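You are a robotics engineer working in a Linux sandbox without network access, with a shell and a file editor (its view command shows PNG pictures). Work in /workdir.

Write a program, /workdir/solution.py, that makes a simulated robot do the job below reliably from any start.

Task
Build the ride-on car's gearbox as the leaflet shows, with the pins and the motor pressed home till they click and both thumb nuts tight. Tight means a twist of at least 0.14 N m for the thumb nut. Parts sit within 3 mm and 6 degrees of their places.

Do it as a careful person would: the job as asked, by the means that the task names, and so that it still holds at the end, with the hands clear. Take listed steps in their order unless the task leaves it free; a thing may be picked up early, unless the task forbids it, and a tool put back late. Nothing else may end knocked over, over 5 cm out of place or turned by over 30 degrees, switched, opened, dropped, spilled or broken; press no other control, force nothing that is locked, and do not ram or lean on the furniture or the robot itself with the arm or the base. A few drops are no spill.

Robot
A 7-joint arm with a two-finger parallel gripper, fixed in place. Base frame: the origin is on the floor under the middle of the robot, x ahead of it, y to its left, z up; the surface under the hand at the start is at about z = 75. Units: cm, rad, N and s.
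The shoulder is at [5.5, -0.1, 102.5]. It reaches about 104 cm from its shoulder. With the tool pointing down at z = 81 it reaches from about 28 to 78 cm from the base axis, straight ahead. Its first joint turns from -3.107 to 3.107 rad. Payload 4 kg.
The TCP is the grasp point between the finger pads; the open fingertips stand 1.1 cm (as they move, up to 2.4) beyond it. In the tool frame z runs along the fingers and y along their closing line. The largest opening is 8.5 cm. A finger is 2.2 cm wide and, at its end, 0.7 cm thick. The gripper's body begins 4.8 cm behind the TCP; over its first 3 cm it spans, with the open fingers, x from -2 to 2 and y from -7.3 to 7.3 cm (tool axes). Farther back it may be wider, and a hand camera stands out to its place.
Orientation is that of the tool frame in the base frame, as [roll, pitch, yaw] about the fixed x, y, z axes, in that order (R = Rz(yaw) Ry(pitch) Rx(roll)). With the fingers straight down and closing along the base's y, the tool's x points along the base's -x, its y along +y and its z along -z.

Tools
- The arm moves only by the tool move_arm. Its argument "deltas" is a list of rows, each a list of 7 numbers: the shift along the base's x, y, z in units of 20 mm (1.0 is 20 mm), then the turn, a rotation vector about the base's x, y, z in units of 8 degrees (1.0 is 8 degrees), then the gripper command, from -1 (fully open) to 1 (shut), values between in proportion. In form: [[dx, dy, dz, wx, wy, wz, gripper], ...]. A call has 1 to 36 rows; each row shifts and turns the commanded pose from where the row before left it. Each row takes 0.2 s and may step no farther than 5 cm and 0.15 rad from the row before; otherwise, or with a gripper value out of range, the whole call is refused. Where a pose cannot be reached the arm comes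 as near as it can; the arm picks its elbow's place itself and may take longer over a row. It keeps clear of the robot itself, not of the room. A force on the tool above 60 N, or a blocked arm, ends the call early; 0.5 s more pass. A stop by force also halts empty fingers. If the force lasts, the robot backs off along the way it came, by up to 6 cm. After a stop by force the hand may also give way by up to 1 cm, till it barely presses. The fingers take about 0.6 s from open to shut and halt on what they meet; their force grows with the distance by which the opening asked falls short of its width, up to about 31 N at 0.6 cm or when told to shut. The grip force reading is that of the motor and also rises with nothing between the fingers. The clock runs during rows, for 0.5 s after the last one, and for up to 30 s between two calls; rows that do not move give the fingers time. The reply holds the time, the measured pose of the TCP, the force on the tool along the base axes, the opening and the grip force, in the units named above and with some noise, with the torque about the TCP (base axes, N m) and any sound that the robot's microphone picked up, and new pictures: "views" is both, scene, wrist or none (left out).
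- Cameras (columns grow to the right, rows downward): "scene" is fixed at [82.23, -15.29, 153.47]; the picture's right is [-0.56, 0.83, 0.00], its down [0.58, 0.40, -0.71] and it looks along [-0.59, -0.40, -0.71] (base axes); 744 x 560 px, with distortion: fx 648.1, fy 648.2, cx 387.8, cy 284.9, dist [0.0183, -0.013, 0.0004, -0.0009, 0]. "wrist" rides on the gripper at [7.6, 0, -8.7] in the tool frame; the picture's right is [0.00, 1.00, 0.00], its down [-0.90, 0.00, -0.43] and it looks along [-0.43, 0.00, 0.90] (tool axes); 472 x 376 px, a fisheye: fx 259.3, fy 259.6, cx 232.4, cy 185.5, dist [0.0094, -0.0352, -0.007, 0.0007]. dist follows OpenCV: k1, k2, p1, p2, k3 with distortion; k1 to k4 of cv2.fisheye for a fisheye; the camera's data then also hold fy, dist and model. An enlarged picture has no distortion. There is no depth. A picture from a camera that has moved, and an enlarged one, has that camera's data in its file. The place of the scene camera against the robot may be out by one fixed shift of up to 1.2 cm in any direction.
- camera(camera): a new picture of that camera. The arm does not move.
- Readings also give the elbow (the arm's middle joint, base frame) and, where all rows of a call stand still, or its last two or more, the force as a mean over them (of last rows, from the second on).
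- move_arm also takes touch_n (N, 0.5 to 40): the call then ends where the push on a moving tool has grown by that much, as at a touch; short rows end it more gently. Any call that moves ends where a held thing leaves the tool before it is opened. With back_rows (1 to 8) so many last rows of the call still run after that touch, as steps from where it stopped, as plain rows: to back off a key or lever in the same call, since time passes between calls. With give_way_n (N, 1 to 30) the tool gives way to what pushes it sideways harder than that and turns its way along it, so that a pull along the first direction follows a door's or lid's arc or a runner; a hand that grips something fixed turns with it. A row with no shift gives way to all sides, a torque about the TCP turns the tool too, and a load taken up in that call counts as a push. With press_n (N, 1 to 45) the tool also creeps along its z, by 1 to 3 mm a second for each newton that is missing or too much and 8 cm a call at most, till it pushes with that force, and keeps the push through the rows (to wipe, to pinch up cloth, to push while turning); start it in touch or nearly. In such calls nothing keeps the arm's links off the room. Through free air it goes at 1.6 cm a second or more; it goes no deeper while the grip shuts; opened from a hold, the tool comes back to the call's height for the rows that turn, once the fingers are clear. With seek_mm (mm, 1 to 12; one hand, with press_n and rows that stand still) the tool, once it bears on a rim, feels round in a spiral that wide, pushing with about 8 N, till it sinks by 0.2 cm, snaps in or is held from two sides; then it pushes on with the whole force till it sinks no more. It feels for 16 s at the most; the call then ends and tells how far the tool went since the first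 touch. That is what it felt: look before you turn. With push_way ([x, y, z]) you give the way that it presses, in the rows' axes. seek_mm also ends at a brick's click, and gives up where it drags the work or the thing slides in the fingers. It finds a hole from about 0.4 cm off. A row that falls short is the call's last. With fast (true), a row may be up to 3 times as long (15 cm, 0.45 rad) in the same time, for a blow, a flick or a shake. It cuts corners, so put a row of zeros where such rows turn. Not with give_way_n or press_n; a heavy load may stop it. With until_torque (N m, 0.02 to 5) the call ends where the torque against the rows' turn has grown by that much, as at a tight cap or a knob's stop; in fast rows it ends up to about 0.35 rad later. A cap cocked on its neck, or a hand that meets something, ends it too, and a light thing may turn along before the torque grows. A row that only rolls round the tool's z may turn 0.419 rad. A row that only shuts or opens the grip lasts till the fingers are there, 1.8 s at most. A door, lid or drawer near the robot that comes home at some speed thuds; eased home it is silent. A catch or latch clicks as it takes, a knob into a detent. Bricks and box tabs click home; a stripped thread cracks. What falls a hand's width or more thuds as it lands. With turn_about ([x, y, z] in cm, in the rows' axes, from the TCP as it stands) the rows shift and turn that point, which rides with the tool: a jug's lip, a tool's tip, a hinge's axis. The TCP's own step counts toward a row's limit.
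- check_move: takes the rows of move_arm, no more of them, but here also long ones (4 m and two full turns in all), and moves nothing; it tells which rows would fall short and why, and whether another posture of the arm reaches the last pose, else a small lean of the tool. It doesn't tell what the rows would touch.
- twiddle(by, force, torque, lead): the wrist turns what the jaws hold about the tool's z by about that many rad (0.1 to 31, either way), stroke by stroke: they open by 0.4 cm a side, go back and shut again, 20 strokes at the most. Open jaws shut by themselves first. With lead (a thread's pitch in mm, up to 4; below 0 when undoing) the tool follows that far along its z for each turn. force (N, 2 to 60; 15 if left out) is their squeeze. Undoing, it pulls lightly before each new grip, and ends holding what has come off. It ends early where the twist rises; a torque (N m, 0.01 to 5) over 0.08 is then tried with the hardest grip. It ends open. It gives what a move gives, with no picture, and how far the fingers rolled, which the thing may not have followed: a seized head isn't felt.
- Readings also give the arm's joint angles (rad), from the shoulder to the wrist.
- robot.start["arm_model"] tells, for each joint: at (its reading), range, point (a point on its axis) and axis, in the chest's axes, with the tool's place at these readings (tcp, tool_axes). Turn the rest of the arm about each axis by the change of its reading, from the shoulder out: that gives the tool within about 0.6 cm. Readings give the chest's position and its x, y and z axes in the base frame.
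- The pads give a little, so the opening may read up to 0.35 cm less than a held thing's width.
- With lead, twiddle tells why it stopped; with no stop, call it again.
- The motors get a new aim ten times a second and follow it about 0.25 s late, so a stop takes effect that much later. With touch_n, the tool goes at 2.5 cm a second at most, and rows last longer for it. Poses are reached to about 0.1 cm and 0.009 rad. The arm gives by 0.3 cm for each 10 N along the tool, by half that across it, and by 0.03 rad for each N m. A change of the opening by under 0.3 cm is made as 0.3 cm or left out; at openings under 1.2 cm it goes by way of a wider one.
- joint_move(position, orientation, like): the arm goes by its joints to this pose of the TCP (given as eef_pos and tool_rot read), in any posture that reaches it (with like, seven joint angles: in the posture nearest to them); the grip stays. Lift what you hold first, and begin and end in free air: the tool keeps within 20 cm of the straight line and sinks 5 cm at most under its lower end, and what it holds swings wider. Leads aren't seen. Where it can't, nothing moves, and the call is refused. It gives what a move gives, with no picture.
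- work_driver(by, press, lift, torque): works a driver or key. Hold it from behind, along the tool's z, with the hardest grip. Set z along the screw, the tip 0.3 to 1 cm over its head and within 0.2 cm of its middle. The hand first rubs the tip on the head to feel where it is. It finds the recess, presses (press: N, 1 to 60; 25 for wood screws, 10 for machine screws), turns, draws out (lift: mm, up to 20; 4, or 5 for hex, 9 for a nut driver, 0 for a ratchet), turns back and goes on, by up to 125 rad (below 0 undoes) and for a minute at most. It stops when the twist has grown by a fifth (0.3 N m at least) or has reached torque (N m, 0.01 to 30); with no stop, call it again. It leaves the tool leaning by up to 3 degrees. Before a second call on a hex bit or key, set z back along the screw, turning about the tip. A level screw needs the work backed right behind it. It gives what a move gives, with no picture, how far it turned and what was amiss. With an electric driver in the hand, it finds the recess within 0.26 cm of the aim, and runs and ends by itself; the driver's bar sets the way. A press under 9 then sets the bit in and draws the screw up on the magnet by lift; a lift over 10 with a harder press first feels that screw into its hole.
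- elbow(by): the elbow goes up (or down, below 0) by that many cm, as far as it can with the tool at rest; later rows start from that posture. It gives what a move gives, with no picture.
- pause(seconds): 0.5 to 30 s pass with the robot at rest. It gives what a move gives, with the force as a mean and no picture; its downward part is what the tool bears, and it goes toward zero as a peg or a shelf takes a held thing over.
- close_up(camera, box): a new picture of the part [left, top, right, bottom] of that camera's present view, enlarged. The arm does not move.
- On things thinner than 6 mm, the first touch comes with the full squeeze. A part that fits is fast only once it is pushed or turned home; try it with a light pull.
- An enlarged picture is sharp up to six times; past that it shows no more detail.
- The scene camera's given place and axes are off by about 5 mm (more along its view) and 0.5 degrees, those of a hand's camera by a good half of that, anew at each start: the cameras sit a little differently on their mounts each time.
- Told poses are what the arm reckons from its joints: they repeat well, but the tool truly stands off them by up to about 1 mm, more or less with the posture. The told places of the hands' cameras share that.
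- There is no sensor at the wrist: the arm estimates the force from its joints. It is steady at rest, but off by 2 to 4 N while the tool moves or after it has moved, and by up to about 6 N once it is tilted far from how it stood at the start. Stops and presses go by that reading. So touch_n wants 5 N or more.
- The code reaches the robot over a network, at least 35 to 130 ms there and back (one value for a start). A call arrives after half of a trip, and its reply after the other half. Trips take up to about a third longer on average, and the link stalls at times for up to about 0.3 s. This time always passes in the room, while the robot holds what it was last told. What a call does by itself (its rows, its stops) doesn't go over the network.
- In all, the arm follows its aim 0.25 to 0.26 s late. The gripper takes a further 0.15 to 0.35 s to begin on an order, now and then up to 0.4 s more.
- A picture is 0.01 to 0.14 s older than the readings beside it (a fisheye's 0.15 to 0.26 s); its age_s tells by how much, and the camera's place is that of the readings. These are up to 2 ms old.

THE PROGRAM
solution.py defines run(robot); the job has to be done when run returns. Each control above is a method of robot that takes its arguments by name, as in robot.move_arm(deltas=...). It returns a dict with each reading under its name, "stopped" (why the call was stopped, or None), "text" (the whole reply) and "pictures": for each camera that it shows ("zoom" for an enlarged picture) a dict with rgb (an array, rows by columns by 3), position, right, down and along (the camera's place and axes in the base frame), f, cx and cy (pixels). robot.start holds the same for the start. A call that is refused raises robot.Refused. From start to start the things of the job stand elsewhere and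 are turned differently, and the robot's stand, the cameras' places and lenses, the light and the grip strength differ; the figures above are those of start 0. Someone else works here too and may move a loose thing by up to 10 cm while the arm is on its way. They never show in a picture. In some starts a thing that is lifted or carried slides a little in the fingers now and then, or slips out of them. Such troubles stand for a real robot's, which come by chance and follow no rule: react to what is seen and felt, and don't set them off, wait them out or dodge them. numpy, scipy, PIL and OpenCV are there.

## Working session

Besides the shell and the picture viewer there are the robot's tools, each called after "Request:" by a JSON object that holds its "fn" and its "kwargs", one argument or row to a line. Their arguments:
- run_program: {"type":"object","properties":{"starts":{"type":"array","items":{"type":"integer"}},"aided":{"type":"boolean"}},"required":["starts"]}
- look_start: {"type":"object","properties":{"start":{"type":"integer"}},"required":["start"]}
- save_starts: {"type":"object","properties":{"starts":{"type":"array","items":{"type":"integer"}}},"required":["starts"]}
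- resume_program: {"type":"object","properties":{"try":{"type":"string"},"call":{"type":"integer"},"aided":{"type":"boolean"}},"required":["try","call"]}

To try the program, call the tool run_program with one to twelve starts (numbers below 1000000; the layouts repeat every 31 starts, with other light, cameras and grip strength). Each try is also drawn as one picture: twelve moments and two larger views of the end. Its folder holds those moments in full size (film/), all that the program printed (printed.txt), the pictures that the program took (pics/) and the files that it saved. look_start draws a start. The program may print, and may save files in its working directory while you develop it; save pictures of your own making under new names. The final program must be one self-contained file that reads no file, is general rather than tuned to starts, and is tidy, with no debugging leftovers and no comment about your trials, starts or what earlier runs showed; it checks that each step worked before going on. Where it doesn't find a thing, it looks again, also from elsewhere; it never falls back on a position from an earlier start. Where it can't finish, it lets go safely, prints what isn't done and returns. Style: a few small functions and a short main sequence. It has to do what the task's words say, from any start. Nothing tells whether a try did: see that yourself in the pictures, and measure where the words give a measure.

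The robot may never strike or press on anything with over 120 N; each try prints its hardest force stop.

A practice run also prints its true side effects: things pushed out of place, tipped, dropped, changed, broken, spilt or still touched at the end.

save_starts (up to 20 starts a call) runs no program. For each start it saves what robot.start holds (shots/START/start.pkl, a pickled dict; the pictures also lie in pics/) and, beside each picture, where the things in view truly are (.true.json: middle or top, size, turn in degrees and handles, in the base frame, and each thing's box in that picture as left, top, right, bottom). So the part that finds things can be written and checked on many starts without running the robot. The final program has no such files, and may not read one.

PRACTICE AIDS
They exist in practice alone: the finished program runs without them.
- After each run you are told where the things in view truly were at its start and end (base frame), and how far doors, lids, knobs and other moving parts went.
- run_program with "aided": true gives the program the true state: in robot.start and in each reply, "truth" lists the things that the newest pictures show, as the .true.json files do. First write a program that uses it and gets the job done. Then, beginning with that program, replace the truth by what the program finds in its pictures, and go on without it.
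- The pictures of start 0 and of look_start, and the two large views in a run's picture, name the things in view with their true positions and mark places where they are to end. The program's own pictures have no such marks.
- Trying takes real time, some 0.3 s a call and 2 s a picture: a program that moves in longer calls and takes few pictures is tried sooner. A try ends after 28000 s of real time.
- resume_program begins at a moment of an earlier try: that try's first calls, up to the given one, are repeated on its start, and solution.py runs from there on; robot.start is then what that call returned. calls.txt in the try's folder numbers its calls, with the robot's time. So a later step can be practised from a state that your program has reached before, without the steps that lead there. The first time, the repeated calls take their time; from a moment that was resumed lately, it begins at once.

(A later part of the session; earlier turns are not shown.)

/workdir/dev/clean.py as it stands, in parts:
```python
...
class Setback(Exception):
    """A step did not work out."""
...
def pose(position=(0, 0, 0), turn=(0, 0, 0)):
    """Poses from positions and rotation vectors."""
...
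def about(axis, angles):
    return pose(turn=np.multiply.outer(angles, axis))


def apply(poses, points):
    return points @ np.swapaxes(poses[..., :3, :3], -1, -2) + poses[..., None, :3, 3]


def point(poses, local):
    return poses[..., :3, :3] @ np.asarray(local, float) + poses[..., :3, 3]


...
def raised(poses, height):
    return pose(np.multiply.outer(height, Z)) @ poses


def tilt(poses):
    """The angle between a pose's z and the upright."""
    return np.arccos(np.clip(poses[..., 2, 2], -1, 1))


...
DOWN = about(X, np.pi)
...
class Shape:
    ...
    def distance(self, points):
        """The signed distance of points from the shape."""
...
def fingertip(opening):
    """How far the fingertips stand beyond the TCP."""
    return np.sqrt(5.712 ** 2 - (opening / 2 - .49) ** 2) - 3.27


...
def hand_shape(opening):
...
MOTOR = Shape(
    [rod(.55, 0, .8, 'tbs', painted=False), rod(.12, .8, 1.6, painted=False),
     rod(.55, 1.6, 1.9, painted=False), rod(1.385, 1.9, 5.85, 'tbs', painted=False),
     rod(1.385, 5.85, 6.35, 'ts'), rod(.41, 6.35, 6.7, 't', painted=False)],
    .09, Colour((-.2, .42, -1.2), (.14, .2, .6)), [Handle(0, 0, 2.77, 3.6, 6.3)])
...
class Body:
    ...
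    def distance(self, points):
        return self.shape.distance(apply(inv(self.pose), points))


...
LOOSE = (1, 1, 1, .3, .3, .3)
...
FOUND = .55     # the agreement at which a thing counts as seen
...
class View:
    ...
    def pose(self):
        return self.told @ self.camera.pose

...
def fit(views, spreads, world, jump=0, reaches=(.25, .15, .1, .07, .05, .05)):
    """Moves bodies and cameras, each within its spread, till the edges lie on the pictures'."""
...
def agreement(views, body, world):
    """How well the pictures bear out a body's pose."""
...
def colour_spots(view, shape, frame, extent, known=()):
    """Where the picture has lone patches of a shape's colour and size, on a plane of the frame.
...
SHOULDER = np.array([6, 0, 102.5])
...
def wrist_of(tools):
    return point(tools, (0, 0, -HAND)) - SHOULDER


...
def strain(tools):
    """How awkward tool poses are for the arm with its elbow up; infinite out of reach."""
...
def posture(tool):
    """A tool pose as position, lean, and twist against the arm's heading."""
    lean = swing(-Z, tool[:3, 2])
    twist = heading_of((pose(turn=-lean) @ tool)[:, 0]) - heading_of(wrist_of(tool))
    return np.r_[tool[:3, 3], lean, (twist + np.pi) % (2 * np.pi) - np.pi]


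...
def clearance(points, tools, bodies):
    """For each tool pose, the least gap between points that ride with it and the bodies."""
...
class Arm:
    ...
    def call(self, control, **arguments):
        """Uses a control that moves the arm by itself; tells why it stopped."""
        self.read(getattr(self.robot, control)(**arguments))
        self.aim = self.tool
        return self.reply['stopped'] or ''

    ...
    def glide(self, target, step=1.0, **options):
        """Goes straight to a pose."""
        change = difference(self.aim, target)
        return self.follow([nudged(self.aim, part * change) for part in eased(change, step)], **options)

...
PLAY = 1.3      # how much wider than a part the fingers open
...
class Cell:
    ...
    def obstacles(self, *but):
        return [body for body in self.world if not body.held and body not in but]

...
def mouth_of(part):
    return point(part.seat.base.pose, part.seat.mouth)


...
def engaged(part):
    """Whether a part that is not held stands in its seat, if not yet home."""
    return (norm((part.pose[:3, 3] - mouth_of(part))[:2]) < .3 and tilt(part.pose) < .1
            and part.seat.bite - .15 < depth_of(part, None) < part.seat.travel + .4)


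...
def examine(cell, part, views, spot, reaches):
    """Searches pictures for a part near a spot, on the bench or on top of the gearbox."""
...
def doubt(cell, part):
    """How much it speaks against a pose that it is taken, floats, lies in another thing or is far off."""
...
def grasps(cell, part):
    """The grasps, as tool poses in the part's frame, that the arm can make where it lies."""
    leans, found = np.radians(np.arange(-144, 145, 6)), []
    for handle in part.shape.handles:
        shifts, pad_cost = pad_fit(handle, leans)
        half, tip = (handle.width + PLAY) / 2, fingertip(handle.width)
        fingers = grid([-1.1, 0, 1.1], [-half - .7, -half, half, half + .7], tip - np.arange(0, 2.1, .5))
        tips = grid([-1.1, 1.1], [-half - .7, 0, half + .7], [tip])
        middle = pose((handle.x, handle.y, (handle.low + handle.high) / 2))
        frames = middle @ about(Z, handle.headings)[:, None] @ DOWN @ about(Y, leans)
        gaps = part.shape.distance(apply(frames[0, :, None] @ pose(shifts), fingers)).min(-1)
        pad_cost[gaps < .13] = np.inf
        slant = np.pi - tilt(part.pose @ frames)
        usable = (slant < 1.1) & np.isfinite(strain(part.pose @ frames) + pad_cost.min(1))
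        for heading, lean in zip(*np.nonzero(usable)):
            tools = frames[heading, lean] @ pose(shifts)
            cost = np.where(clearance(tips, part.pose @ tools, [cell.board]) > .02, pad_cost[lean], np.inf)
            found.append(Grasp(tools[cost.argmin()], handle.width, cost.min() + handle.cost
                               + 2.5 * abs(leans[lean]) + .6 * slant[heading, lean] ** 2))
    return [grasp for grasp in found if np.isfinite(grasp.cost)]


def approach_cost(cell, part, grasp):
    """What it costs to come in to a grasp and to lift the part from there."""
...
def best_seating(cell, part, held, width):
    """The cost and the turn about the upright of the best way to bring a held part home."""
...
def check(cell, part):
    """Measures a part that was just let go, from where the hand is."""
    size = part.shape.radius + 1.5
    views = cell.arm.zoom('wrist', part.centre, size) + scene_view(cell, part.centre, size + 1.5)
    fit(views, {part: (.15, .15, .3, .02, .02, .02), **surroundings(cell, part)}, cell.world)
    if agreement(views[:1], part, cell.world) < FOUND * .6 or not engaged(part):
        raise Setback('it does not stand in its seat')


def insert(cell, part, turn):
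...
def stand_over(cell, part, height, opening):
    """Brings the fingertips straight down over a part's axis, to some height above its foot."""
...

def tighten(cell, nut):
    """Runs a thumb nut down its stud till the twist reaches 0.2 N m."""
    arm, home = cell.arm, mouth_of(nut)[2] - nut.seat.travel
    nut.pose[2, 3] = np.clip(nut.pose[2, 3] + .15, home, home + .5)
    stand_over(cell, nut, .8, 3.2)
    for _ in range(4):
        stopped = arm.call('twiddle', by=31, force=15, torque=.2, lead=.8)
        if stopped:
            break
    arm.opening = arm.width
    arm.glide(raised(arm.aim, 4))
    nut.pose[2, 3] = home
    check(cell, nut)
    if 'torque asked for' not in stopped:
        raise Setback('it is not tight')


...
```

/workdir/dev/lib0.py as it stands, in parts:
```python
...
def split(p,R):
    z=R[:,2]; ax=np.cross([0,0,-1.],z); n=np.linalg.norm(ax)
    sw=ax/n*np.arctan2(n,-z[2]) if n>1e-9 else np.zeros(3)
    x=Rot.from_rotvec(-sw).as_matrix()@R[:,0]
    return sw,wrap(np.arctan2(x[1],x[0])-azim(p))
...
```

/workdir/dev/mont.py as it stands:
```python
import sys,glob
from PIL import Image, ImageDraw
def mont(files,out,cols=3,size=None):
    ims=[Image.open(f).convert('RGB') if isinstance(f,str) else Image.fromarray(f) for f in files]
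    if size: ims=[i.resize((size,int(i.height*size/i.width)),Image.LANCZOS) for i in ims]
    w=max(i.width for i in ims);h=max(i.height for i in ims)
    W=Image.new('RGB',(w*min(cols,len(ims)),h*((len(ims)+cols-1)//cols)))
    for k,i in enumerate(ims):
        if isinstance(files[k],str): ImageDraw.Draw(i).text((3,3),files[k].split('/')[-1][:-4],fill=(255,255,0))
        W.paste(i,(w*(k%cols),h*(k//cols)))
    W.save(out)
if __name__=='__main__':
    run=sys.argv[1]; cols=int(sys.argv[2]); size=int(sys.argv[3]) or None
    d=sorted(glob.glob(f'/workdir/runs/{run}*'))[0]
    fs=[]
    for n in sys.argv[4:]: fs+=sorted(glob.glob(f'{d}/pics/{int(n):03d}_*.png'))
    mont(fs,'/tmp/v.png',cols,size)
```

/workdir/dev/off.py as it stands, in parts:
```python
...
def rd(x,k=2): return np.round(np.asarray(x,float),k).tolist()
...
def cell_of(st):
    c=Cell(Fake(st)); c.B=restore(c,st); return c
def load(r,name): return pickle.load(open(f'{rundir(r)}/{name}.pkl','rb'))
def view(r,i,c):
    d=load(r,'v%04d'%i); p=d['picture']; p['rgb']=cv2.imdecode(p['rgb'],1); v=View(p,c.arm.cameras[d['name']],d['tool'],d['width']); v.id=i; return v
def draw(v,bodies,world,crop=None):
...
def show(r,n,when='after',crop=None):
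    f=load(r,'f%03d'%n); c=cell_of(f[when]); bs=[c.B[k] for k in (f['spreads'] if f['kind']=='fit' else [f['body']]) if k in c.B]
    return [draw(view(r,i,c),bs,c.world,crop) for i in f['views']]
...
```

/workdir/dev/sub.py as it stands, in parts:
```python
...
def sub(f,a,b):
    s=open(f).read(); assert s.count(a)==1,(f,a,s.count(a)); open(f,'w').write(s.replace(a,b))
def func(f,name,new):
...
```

View /tmp/v.png

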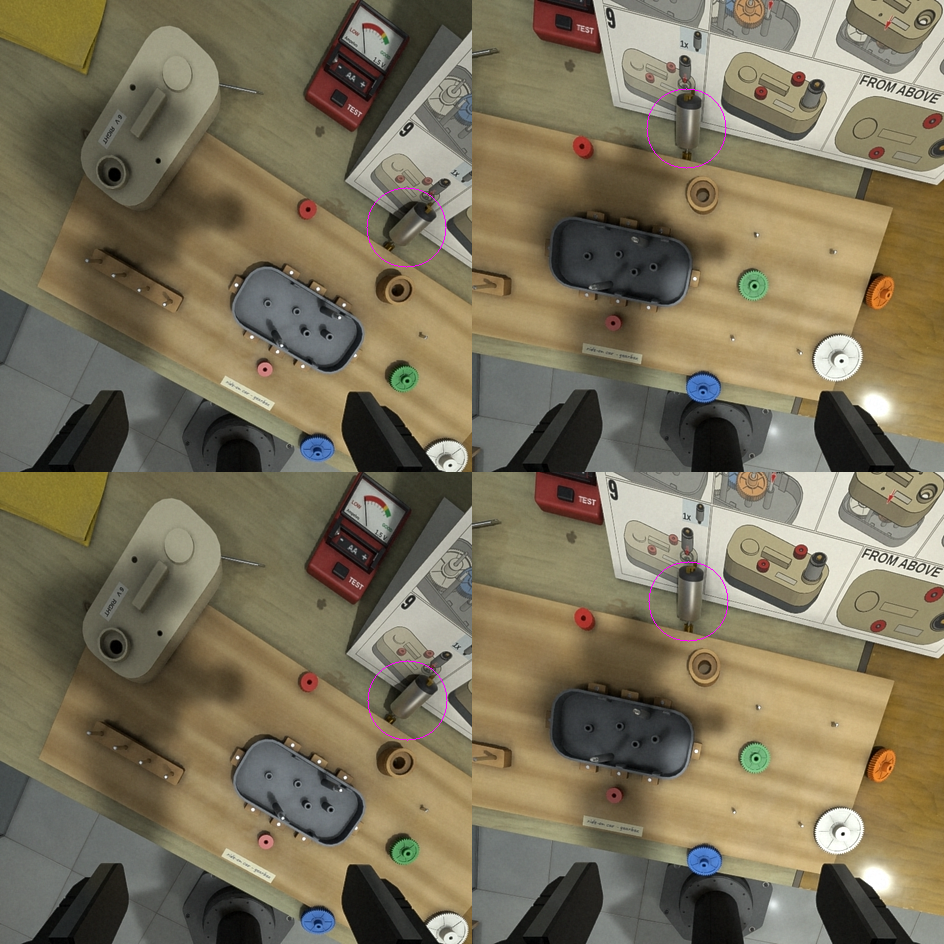

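```bash
cd /workdir; export OMP_NUM_THREADS=1; cat > /tmp/a.py <<'E'
import sys; sys.path.insert(0,'/workdir/dev')
from off import *
r='022_start36'; c=cell_of(load(r,'s_end')); ims=[]
t=np.array([69.8,-39.5,77.6]); m=c.B['motor']; print(rd(point(inv(c.case.pose),t)), rd(inv(c.case.pose)@c.leaflet.pose))
V=[view(r,i,c) for i in (20,22,24,26)]
for v in V[:2]:
    print([(round(float(s),3),rd(point(inv(c.case.pose),x)[:2],0)) for s,x in colour_spots(v,MOTOR,c.board.pose,((-50,50),(-26,28)),c.obstacles(m,c.board))])
for off in ([0,0,0],[3,3,0],[-4,2,0]):
    t0=time.time(); s=examine(c,m,V[:2],t+off,[4.5,2]); print(s,rd(m.centre-t),np.degrees(tilt(m.pose)),doubt(c,m),time.time()-t0)
ims+=[draw(v,[m],c.world,8) for v in V[:2]]; P=m.pose
for n in range(52,95):
    f=load(r,'f%03d'%n)
    if f['kind']=='search':
        cen=point(f['guesses'],MOTOR.centre).mean(0)
        if norm((cen-t)[:2])<10:
            vs=[view(r,i,c) for i in f['views']]; m.pose=P; a=agreement(vs,m,c.world); fit(vs,{m:LOOSE},c.world)
            print(n,f['views'],rd(point(inv(c.case.pose),cen)),f['reach'],round(f['score'],2),'true',a,agreement(vs,m,c.world),doubt(c,m)); 
            if f['reach']>3: ims+=[draw(v,[m],c.world) for v in vs]
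mont(ims,'/tmp/v.png',4,380)
E
python3 /tmp/a.py
```

```text
[5.36, 16.82, 1.19] [[1.0, 0.0, -0.0, 16.82], [-0.01, 0.5, -0.87, 18.16], [-0.0, 0.87, 0.5, -1.07], [0.0, 0.0, 0.0, 1.0]]
[(0.1, [5.0, -19.0]), (0.072, [2.0, 16.0]), (0.064, [-2.0, -3.0]), (0.049, [1.0, 3.0]), (0.047, [-11.0, 25.0]), (0.04, [-3.0, -20.0]), (0.036, [-10.0, 25.0]), (0.026, [-21.0, 18.0])]
[(0.25, [-9.0, 23.0]), (0.099, [12.0, -19.0]), (0.061, [27.0, 15.0]), (0.036, [19.0, 22.0]), (0.035, [34.0, 20.0]), (0.034, [5.0, 15.0]), (0.028, [-17.0, 19.0]), (0.021, [-17.0, -18.0])]
0.87929046 [-0.13, 0.07, -0.02] 50.53721569343302 0.0 7.5166003704071045
0.88395035 [-0.12, 0.04, -0.06] 50.51851748339515 0.0 7.421391248703003
0.87109697 [-0.14, 0.09, -0.02] 49.16657157020265 0.0 6.873841762542725
71 [103, 105] [-0.15, 12.98, 1.79] 6.5 0.49 true 0.77554744 0.85554576 0.0
77 [116, 118] [11.85, 13.02, 1.79] 6.5 0.15 true 0.53948414 0.9324282 0.0
78 [116, 118] [9.18, 10.01, 1.79] 2 0.18 true 0.53948414 0.9324282 0.0
```

View /tmp/v.png

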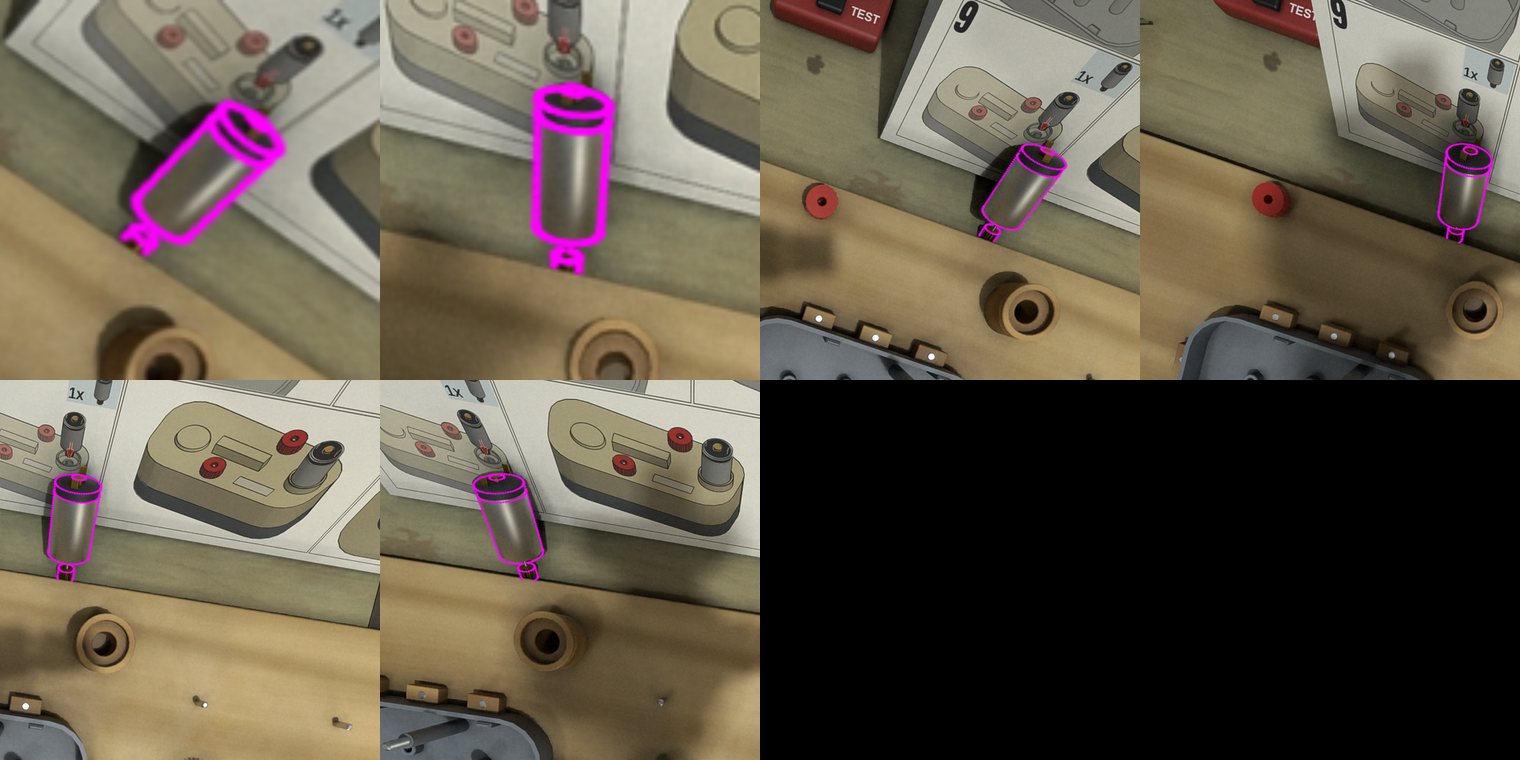

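```bash
cd /workdir; export OMP_NUM_THREADS=1; cat > /tmp/a.py <<'E'
import sys; sys.path.insert(0,'/workdir/dev')
from off import *
r='022_start37'; f=load(r,'f131'); c=cell_of(f['after']); p=c.B['cover']
print(rd(p.pose), rd(p.centre), norm((p.centre-SHOULDER)[:2]))
G=grasps(c,p); print(len(G))
for g in G[:20]: print(rd(g.tool[:3,3]),g.width,round(g.cost,2),approach_cost(c,p,g),best_seating(c,p,inv(g.tool),g.width)[0])
for h in p.shape.handles:
    leans=np.radians(np.arange(-90,91,6)); middle=pose((h.x,h.y,(h.low+h.high)/2)); fr=p.pose@middle@about(Z,h.headings)[:,None]@DOWN@about(Y,leans)@pose((0,0,-fingertip(h.width)+.5))
    sp=norm(wrist_of(fr),axis=-1); st=strain(fr)
    for i in range(len(h.headings)):
        ok=np.isfinite(st[i])
        if ok.any() or len(h.headings)<3: print(h.width,round(np.degrees(h.headings[i])),'leans',rd(np.degrees(leans[ok]),0),'slant',rd(np.degrees(np.pi-tilt(fr[i][ok])),0),'minspan',sp[i].min().round(1))
mont(show(r,131),'/tmp/v.png',3,None)
E
python3 /tmp/a.py; python3 - <<'E'
import json,glob,numpy as np
for d in sorted(glob.glob('/workdir/shots/*'),key=lambda s:int(s.split('/')[-1])):
    T={}
    for f in glob.glob(d+'/pics/*.true.json'):
        j=json.load(open(f)); j=j if isinstance(j,list) else j.get('things',j)
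        for t in j:
            if 'centre' in t: T.setdefault(t['name'],t)
    print(d.split('/')[-1],[(n[-5:],round(float(np.hypot(t['centre'][0]-6,t['centre'][1]))),t.get('tilt')) for n,t in T.items() if any(k in n for k in('cover','motor','nut'))])
E
```

```text
[[0.61, 0.77, 0.19, 95.68], [-0.79, 0.6, 0.08, -14.17], [-0.05, -0.19, 0.98, 76.22], [0.0, 0.0, 0.0, 1.0]] [96.13, -13.99, 78.6] 91.20873886545291
5
[5.57, -1.09, 5.71] 3.38 7.68 inf 1.5205951885206317
[5.49, -1.16, 5.52] 3.38 8.12 inf 1.8089478444898952
[5.84, -1.44, 5.52] 3.38 8.1 inf 5.176546028310573
[5.49, -1.16, 5.52] 3.38 8.12 inf inf
[5.84, -1.44, 5.52] 3.38 8.1 inf inf
1.2 0 leans [] slant [] minspan 74.1
1.2 180 leans [] slant [] minspan 74.1
5 90 leans [] slant [] minspan 74.5
5 270 leans [] slant [] minspan 74.5
3.38 15 leans [84.0, 90.0] slant [78.0, 84.0] minspan 71.4
3.38 30 leans [66.0, 72.0, 78.0, 84.0, 90.0] slant [58.0, 64.0, 70.0, 76.0, 82.0] minspan 67.4
3.38 45 leans [60.0, 66.0, 72.0, 78.0, 84.0, 90.0] slant [50.0, 56.0, 62.0, 68.0, 74.0, 80.0] minspan 66.4
3.38 60 leans [66.0, 72.0, 78.0, 84.0, 90.0] slant [55.0, 61.0, 67.0, 73.0, 79.0] minspan 68.7
3.38 195 leans [-90.0, -84.0] slant [84.0, 78.0] minspan 71.4
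3.38 210 leans [-90.0, -84.0, -78.0, -72.0, -66.0] slant [82.0, 76.0, 70.0, 64.0, 58.0] minspan 67.4
3.38 240 leans [-90.0, -84.0, -78.0, -72.0, -66.0] slant [79.0, 73.0, 67.0, 61.0, 55.0] minspan 68.7
0 [('cover', 82, 0), ('b nut', 53, 0), ('motor', 81, 0)]
1 [('cover', 68, 2), ('b nut', 34, 0), ('motor', 54, 0)]
2 [('cover', 82, 1), ('b nut', 47, 0), ('motor', 76, 0)]
3 [('cover', 84, 0), ('b nut', 58, 0), ('motor', 51, 0)]
4 [('cover', 66, 0), ('b nut', 56, 0), ('motor', 61, 0)]
5 [('cover', 83, 1), ('b nut', 53, 0), ('motor', 75, 48)]
6 [('cover', 91, 12), ('b nut', 61, 0), ('motor', 58, 0)]
7 [('cover', 66, 0), ('b nut', 32, 0), ('motor', 42, 0)]
8 [('cover', 81, 0), ('b nut', 55, 0), ('motor', 41, 0)]
9 [('cover', 83, 2), ('b nut', 75, 0), ('motor', 55, 0)]
10 [('cover', 76, 0), ('b nut', 63, 0), ('motor', 52, 0)]
11 [('cover', 78, 0), ('b nut', 78, 45), ('motor', 35, 0)]
12 [('cover', 73, 1), ('b nut', 42, 0), ('motor', 63, 0)]
13 [('cover', 82, 0), ('b nut', 43, 90), ('motor', 52, 0)]
14 [('cover', 72, 0), ('b nut', 72, 0), ('motor', 38, 0)]
15 [('cover', 81, 2), ('b nut', 52, 0), ('motor', 59, 0)]
16 [('cover', 75, 0), ('b nut', 68, 0), ('motor', 56, 0)]
17 [('cover', 65, 0), ('b nut', 75, 44), ('motor', 65, 0)]
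18 [('cover', 79, 1), ('b nut', 65, 0), ('motor', 64, 0)]
19 [('cover', 75, 0), ('b nut', 41, 0), ('motor', 70, 38)]
```

View /tmp/v.png

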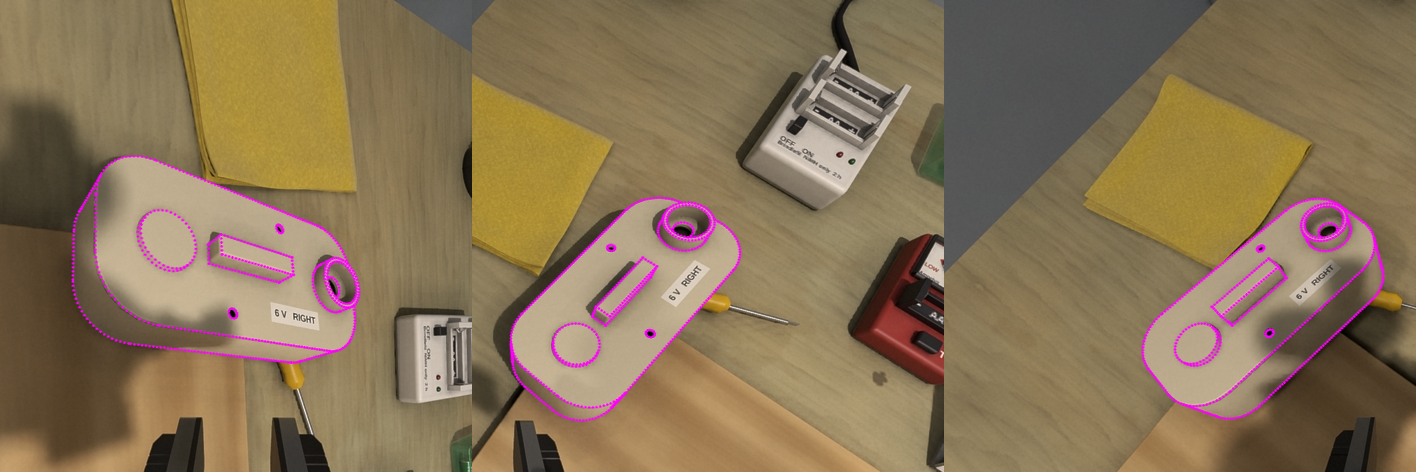

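```bash
cd /workdir; export OMP_NUM_THREADS=1; cat > /tmp/a.py <<'E'
import sys; sys.path.insert(0,'/workdir/dev')
from off import *
r='022_start37'; f=load(r,'f131'); c=cell_of(f['after']); part=p=c.B['cover']; cell=c
G=grasps(c,p)
for grasp in G[:20]:
    hand, tool = hand_shape(round(min(grasp.width + PLAY, 8.5), 1)).skin, part.pose @ grasp.tool
    tools = np.r_[tool @ pose(np.outer([0, -2, -4], Z)), [raised(tool, 3)]]
    gaps = clearance(hand, tools, cell.obstacles(part, cell.board))
    print(rd(strain(tools)), rd(norm(wrist_of(tools),axis=-1),1), rd(gaps), [rd(clearance(hand[hand[:, 2] < -1.5], tools[:1], [b])) for b in (part,c.board)], rd(posture(tool)))
    q=apply(inv(part.pose)@tool,hand[hand[:,2]<-1.5]); d=part.shape.distance(q); print('   ',rd(hand[hand[:,2]<-1.5][d.argmin()]),rd(q[d.argmin()]))
E
python3 /tmp/a.py; grep -h "choose_grasp cover" runs/022*/log.txt runs/01[79]*/log.txt | cut -c1-150
```

```text
[0.7, 0.51, 0.63, 0.6] [69.6, 67.9, 66.2, 69.5] [3.0, 3.0, 3.0, 3.0] [[0.06], [3.0]] [99.27, -18.81, 81.73, -0.18, -0.96, 0.0, 0.14]
    [-1.6, -3.75, -1.62] [1.41, 0.06, 4.91]
[0.94, 0.98, 1.07, 1.14] [68.0, 66.2, 64.3, 67.8] [3.0, 3.0, 3.0, 3.0] [[-0.35], [2.98]] [99.13, -18.81, 81.56, -0.19, -1.07, 0.0, 0.15]
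    [-1.6, -3.75, -1.62] [1.4, 0.05, 4.5]
[1.16, 1.04, 1.14, 1.03] [70.2, 68.5, 66.9, 70.0] [3.0, 3.0, 3.0, 3.0] [[0.07], [3.0]] [99.13, -19.26, 81.59, 0.12, -1.05, 0.0, 0.49]
    [-1.6, -5.15, -1.62] [0.37, -0.62, 4.5]
[inf, inf, inf, 1.5] [68.0, 66.2, 64.3, 67.8] [3.0, 3.0, 3.0, 3.0] [[-0.35], [0.51]] [99.13, -18.81, 81.56, -0.19, -1.07, 0.0, -2.99]
    [1.6, 3.75, -1.62] [1.4, 0.05, 4.5]
[1.17, 0.98, 1.02, 1.08] [70.2, 68.5, 66.9, 70.0] [3.0, 3.0, 3.0, 3.0] [[0.07], [0.83]] [99.13, -19.26, 81.59, 0.12, -1.05, 0.0, -2.65]
    [1.6, 5.15, -1.62] [0.37, -0.62, 4.5]
   755 #385  choose_grasp cover cost 4.10 lean 30 slant 30 w 1.2 at [-0.15, -0.0, 6.45] twist -46 
   674 #340  choose_grasp cover cost 3.88 lean 24 slant 24 w 1.2 at [-0.62, 0.0, 6.47] twist -20 
   666 #327  choose_grasp cover cost 1.17 lean 0 slant 0 w 1.2 at [-0.5, 0.0, 6.23] twist 52 
   956 #450  choose_grasp cover cost 6.30 lean 24 slant 24 w 3.4 at [6.78, 0.13, 6.33] twist 153 
   623 #312  choose_grasp cover cost 3.97 lean 36 slant 36 w 1.2 at [0.08, 0.0, 6.4] twist 144 
   696 #343  choose_grasp cover cost 3.75 lean 24 slant 24 w 1.2 at [-0.38, -0.0, 6.47] twist -55 
   712 #345  choose_grasp cover cost 3.96 lean 30 slant 30 w 1.2 at [-0.15, 0.0, 6.45] twist -140 
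   637 #324  choose_grasp cover cost 3.22 lean 18 slant 18 w 1.2 at [-0.63, 0.0, 6.42] twist 151 (4s)
   702 #341  choose_grasp cover cost 3.60 lean 30 slant 30 w 1.2 at [-0.15, 0.0, 6.45] twist 136 
   868 #42  choose_grasp cover cost 2.43 lean 6 slant 6 w 1.2 at [-0.72, -0.0, 6.31] twist -131 
   611 #330  choose_grasp cover cost 4.66 lean 30 slant 30 w 1.2 at [-0.85, -0.0, 6.45] twist 127 
   675 #356  choose_grasp cover cost 3.30 lean 18 slant 18 w 1.2 at [-0.37, -0.0, 6.42] twist 140 
   652 #337  choose_grasp cover cost 1.17 lean 0 slant 0 w 1.2 at [-0.5, 0.0, 6.23] twist 52 
```

```bash
cd /workdir; cat dev/sub.py; cat dev/b_find.py; python3 - <<'E'
import sys; sys.path.insert(0,'/workdir/dev')
from sub import *
func(J,'tighten','''def tighten(cell, nut):
    """Runs a thumb nut down its stud till the twist reaches 0.2 N m."""
    arm = cell.arm
    nut.pose[:3, 3] = mouth_of(nut) - nut.seat.travel * Z
    for _ in range(4):
        stand_over(cell, nut, .95, 3.2)
        stopped = arm.call('twiddle', by=31, force=15, torque=.2, lead=.8)
        arm.opening = max(arm.width, 3.2)
        arm.glide(raised(arm.aim, 3.5))
        if stopped:
            break
    check(cell, nut)
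    if 'torque asked for' not in stopped:
        raise Setback('it is not tight')
''')
sub(J,"if agreement(views[:1], part, cell.world) < FOUND * .6 or not engaged(part):","if agreement(views, part, cell.world) < FOUND * .6 or not engaged(part):")
sub(J,"""        usable = (slant < 1.1) & np.isfinite(strain(part.pose @ frames) + pad_cost.min(1))
""","""        nearest = part.pose @ frames @ pose(shifts[pad_cost.argmin(1)])
        usable = (slant < 1.1) & np.isfinite(strain(nearest) + pad_cost.min(1))
""")
E
export OMP_NUM_THREADS=1; python3 /tmp/a.py; grep -h "score.*t0\.[0-9] .* 0\.[0-4]s" runs/022*/log.txt | grep "pin . " | grep -E "\[-(16|19|22|26)\.[0-9]+, -6\.[123]" | sed -E 's/.*score ([-0-9.]+).*/\1/' | sort -n | tr '\n' ' '
```

```text
V='/workdir/dev/src/2_vision.py'; M='/workdir/dev/src/1_models.py'; A='/workdir/dev/src/3_arm.py'; J='/workdir/dev/src/4_job.py'; H='/workdir/dev/hooks.py'
def sub(f,a,b):
    s=open(f).read(); assert s.count(a)==1,(f,a,s.count(a)); open(f,'w').write(s.replace(a,b))
def func(f,name,new):
    "replace a top-level def/class (or an indented method if new starts with spaces)"
    import re
    s=open(f).read(); ind=re.match(' *',new).group()
    m=re.search(r'^%s(def|class) %s\b.*?(?=^ {0,%d}[^\s)]|\Z)'%(ind,name,len(ind)),s[:],re.S|re.M) 
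    i=m.start(); rest=s[i:].split('\n'); n=1
    while n<len(rest) and (not rest[n].strip() or rest[n].startswith(ind+' ')): n+=1
    while not rest[n-1].strip(): n-=1
    tail='\n'.join(rest[n:])
    s=s[:i]+(new.rstrip('\n')+'\n'+tail if new.strip() else tail.lstrip('\n')); open(f,'w').write(s)
"bench: close searches of runs (inspect + tiles) against truth.  b_find.py RUN [regex on 'run name tag'] [-v]"
from off import *
import ast,re,collections
from multiprocessing import Pool
def cases(run):
  for d in sorted(glob.glob(f'/workdir/runs/{run}_start*'),key=lambda d:int(d.split('start')[1])):
    r=os.path.basename(d); T={}; seen=collections.Counter()
    for l in open(d+'/truth.txt'):
        n,x=l.split(' ',1); T[int(n)]=ast.literal_eval(x)
    for fn in sorted(glob.glob(d+'/f*.pkl'),key=lambda f:int(os.path.basename(f)[1:-4])):
        f=pickle.load(open(fn,'rb'))
        if f['kind']!='search' or f['body'] in('case','leaflet') or f['before']['bodies'][f['body']][1]: continue
        tile=f['reach']==6.5
        if not(tile or len(f['views'])==3): continue
        k=f['body']; key=''.join(x for x in k if not x.isdigit()).strip(); c=cell_of(f['before']); b=c.B[k]
        spot=point(f['guesses'],b.shape.centre).mean(0)
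        cand=[t for i in f['views'] for t in T.get(i,[]) if t[0].endswith(key) and t[1]]
        cand=[t for t in cand if not any(o is not b and o.shape is b.shape and o.pose is not None and norm(o.centre-t[1])<1 for o in c.parts)]
        t=min(cand,key=lambda t:norm((t[1]-spot)[:2])) if cand else None
        dist=abs((t[1]-spot)[:2]).max() if t else 99
        if dist<f['reach']+.3: tag='pos'
        elif dist>f['reach']+2*b.shape.radius: tag='neg'; t=None
        else: continue
        kind=(key,tag,tile,None if t is None else tuple(np.round(t[1],0))); seen[kind]+=1
        if seen[kind]>(1 if t else 6): continue
        yield r,os.path.basename(fn)[:-4],k,tag,tile,spot,t
def one(a):
    r,fn,k,tag,tile,spot,t=a; f=load(r,fn); c=cell_of(f['before']); b=c.B[k]; vs=[view(r,i,c) for i in f['views']]; t0=time.time()
    s=examine(c,b,vs,spot,[6.5,2] if tile else [2]); d=doubt(c,b); s+=d
    e=(norm(b.centre-t[1]),abs((np.degrees(tilt(b.pose))-t[2]+90)%180-90) if b.shape is PIN else abs(np.degrees(tilt(b.pose))-t[2])) if t else (0,0)
    if '-p' in sys.argv: pickle.dump([draw(v,[b],c.world) for v in vs],open(f'/tmp/bf_{r[9:]}_{fn}.pkl','wb'))
    return r,fn,k,tag,tile,t,s,d,e,time.time()-t0,rd(point(inv(c.case.pose),b.centre),1),np.degrees(tilt(b.pose))
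if __name__=='__main__':
    cf=f'/tmp/bf_cases_{sys.argv[1]}.pkl'
    if not os.path.exists(cf): pickle.dump(list(cases(sys.argv[1])),open(cf,'wb'))
    C=[a for a in pickle.load(open(cf,'rb')) if re.search(sys.argv[2],f"{a[0][4:]} {a[1]} {a[2]} {a[3]} t{a[6][2] if a[6] else ''}")]
    R=Pool(2).map(one,C,1); S=collections.defaultdict(list)
    for r,fn,k,tag,tile,t,s,d,e,dt,loc,tl in R:
        bad=tag=='pos' and (e[0]>.3 or e[1]>5 or s-d<PLAIN) or tag=='neg' and s-d>FOUND
        if bad or '-v' in sys.argv: print('BAD' if bad else 'ok ',r[4:],fn,k,tag,'tile'*tile,'t%s'%t[2] if t else '','s%.2f d%.2f e%.2f %.0fdeg'%(s,d,*e),loc,'t%.0f'%tl)
        S[k.split()[0] if 'gear' not in k else 'gear',tag].append((s-d,bad,dt))
    for k,v in sorted(S.items()): v=np.array(v); print(k,len(v),'bad',int(v[:,1].sum()),'score min %.2f med %.2f max %.2f'%(v[:,0].min(),np.median(v[:,0]),v[:,0].max()),'%.1fs'%v[:,2].mean())
[0.94, 0.79, 0.81, 0.85] [70.4, 68.8, 67.2, 70.3] [3.0, 3.0, 3.0, 3.0] [[-0.11], [3.0]] [99.38, -18.41, 81.68, -0.46, -0.9, 0.0, -0.21]
    [-6.5, -1.67, -8.0] [-4.14, -4.29, 3.03]
[0.73, 0.42, 0.23, 0.73] [71.6, 70.1, 68.6, 71.7] [3.0, 3.0, 3.0, 3.0] [[0.44], [3.0]] [99.47, -18.82, 81.85, -0.18, -0.86, 0.0, 0.12]
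    [-1.6, -3.75, -1.62] [1.48, 0.13, 5.29]
[0.7, 0.51, 0.63, 0.6] [69.6, 67.9, 66.2, 69.5] [3.0, 3.0, 3.0, 3.0] [[0.06], [3.0]] [99.27, -18.81, 81.73, -0.18, -0.96, 0.0, 0.14]
    [-1.6, -3.75, -1.62] [1.41, 0.06, 4.91]
[0.94, 0.98, 1.07, 1.14] [68.0, 66.2, 64.3, 67.8] [3.0, 3.0, 3.0, 3.0] [[-0.35], [2.98]] [99.13, -18.81, 81.56, -0.19, -1.07, 0.0, 0.15]
    [-1.6, -3.75, -1.62] [1.4, 0.05, 4.5]
[0.98, 0.77, 0.57, 0.94] [71.6, 70.1, 68.6, 71.5] [3.0, 3.0, 3.0, 3.0] [[0.08], [3.0]] [99.28, -19.23, 81.76, 0.1, -0.95, 0.0, 0.47]
    [-1.6, -5.15, -1.62] [0.37, -0.61, 4.91]
[1.16, 1.04, 1.14, 1.03] [70.2, 68.5, 66.9, 70.0] [3.0, 3.0, 3.0, 3.0] [[0.07], [3.0]] [99.13, -19.26, 81.59, 0.12, -1.05, 0.0, 0.49]
    [-1.6, -5.15, -1.62] [0.37, -0.62, 4.5]
[1.16, 0.92, 0.88, 1.11] [70.4, 68.8, 67.2, 70.3] [3.0, 3.0, 3.0, 3.0] [[0.25], [1.47]] [99.38, -18.41, 81.68, -0.46, -0.9, 0.0, 2.93]
    [2.0, 2.32, -3.0] [1.07, -0.52, 5.1]
[1.17, 0.98, 1.02, 1.08] [70.2, 68.5, 66.9, 70.0] [3.0, 3.0, 3.0, 3.0] [[0.07], [0.83]] [99.13, -19.26, 81.59, 0.12, -1.05, 0.0, -2.65]
    [1.6, 5.15, -1.62] [0.37, -0.62, 4.5]
[1.21, 0.93, 0.67, 1.2] [71.6, 70.1, 68.6, 71.5] [3.0, 3.0, 3.0, 3.0] [[0.08], [2.29]] [99.28, -19.23, 81.76, 0.1, -0.95, 0.0, -2.67]
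    [1.6, 5.15, -1.62] [0.37, -0.61, 4.91]
0.77 0.82 0.83 0.88 0.91 0.92 0.96 0.98 1.00 1.00 1.01 1.01 1.01 1.02 1.02 1.02 1.03 1.04 1.06 1.06 1.06 1.07 1.07 1.08 1.08 1.09 1.09 1.10 1.12 1.14 1.16 1.18 1.20 1.20 1.20 1.22 
```

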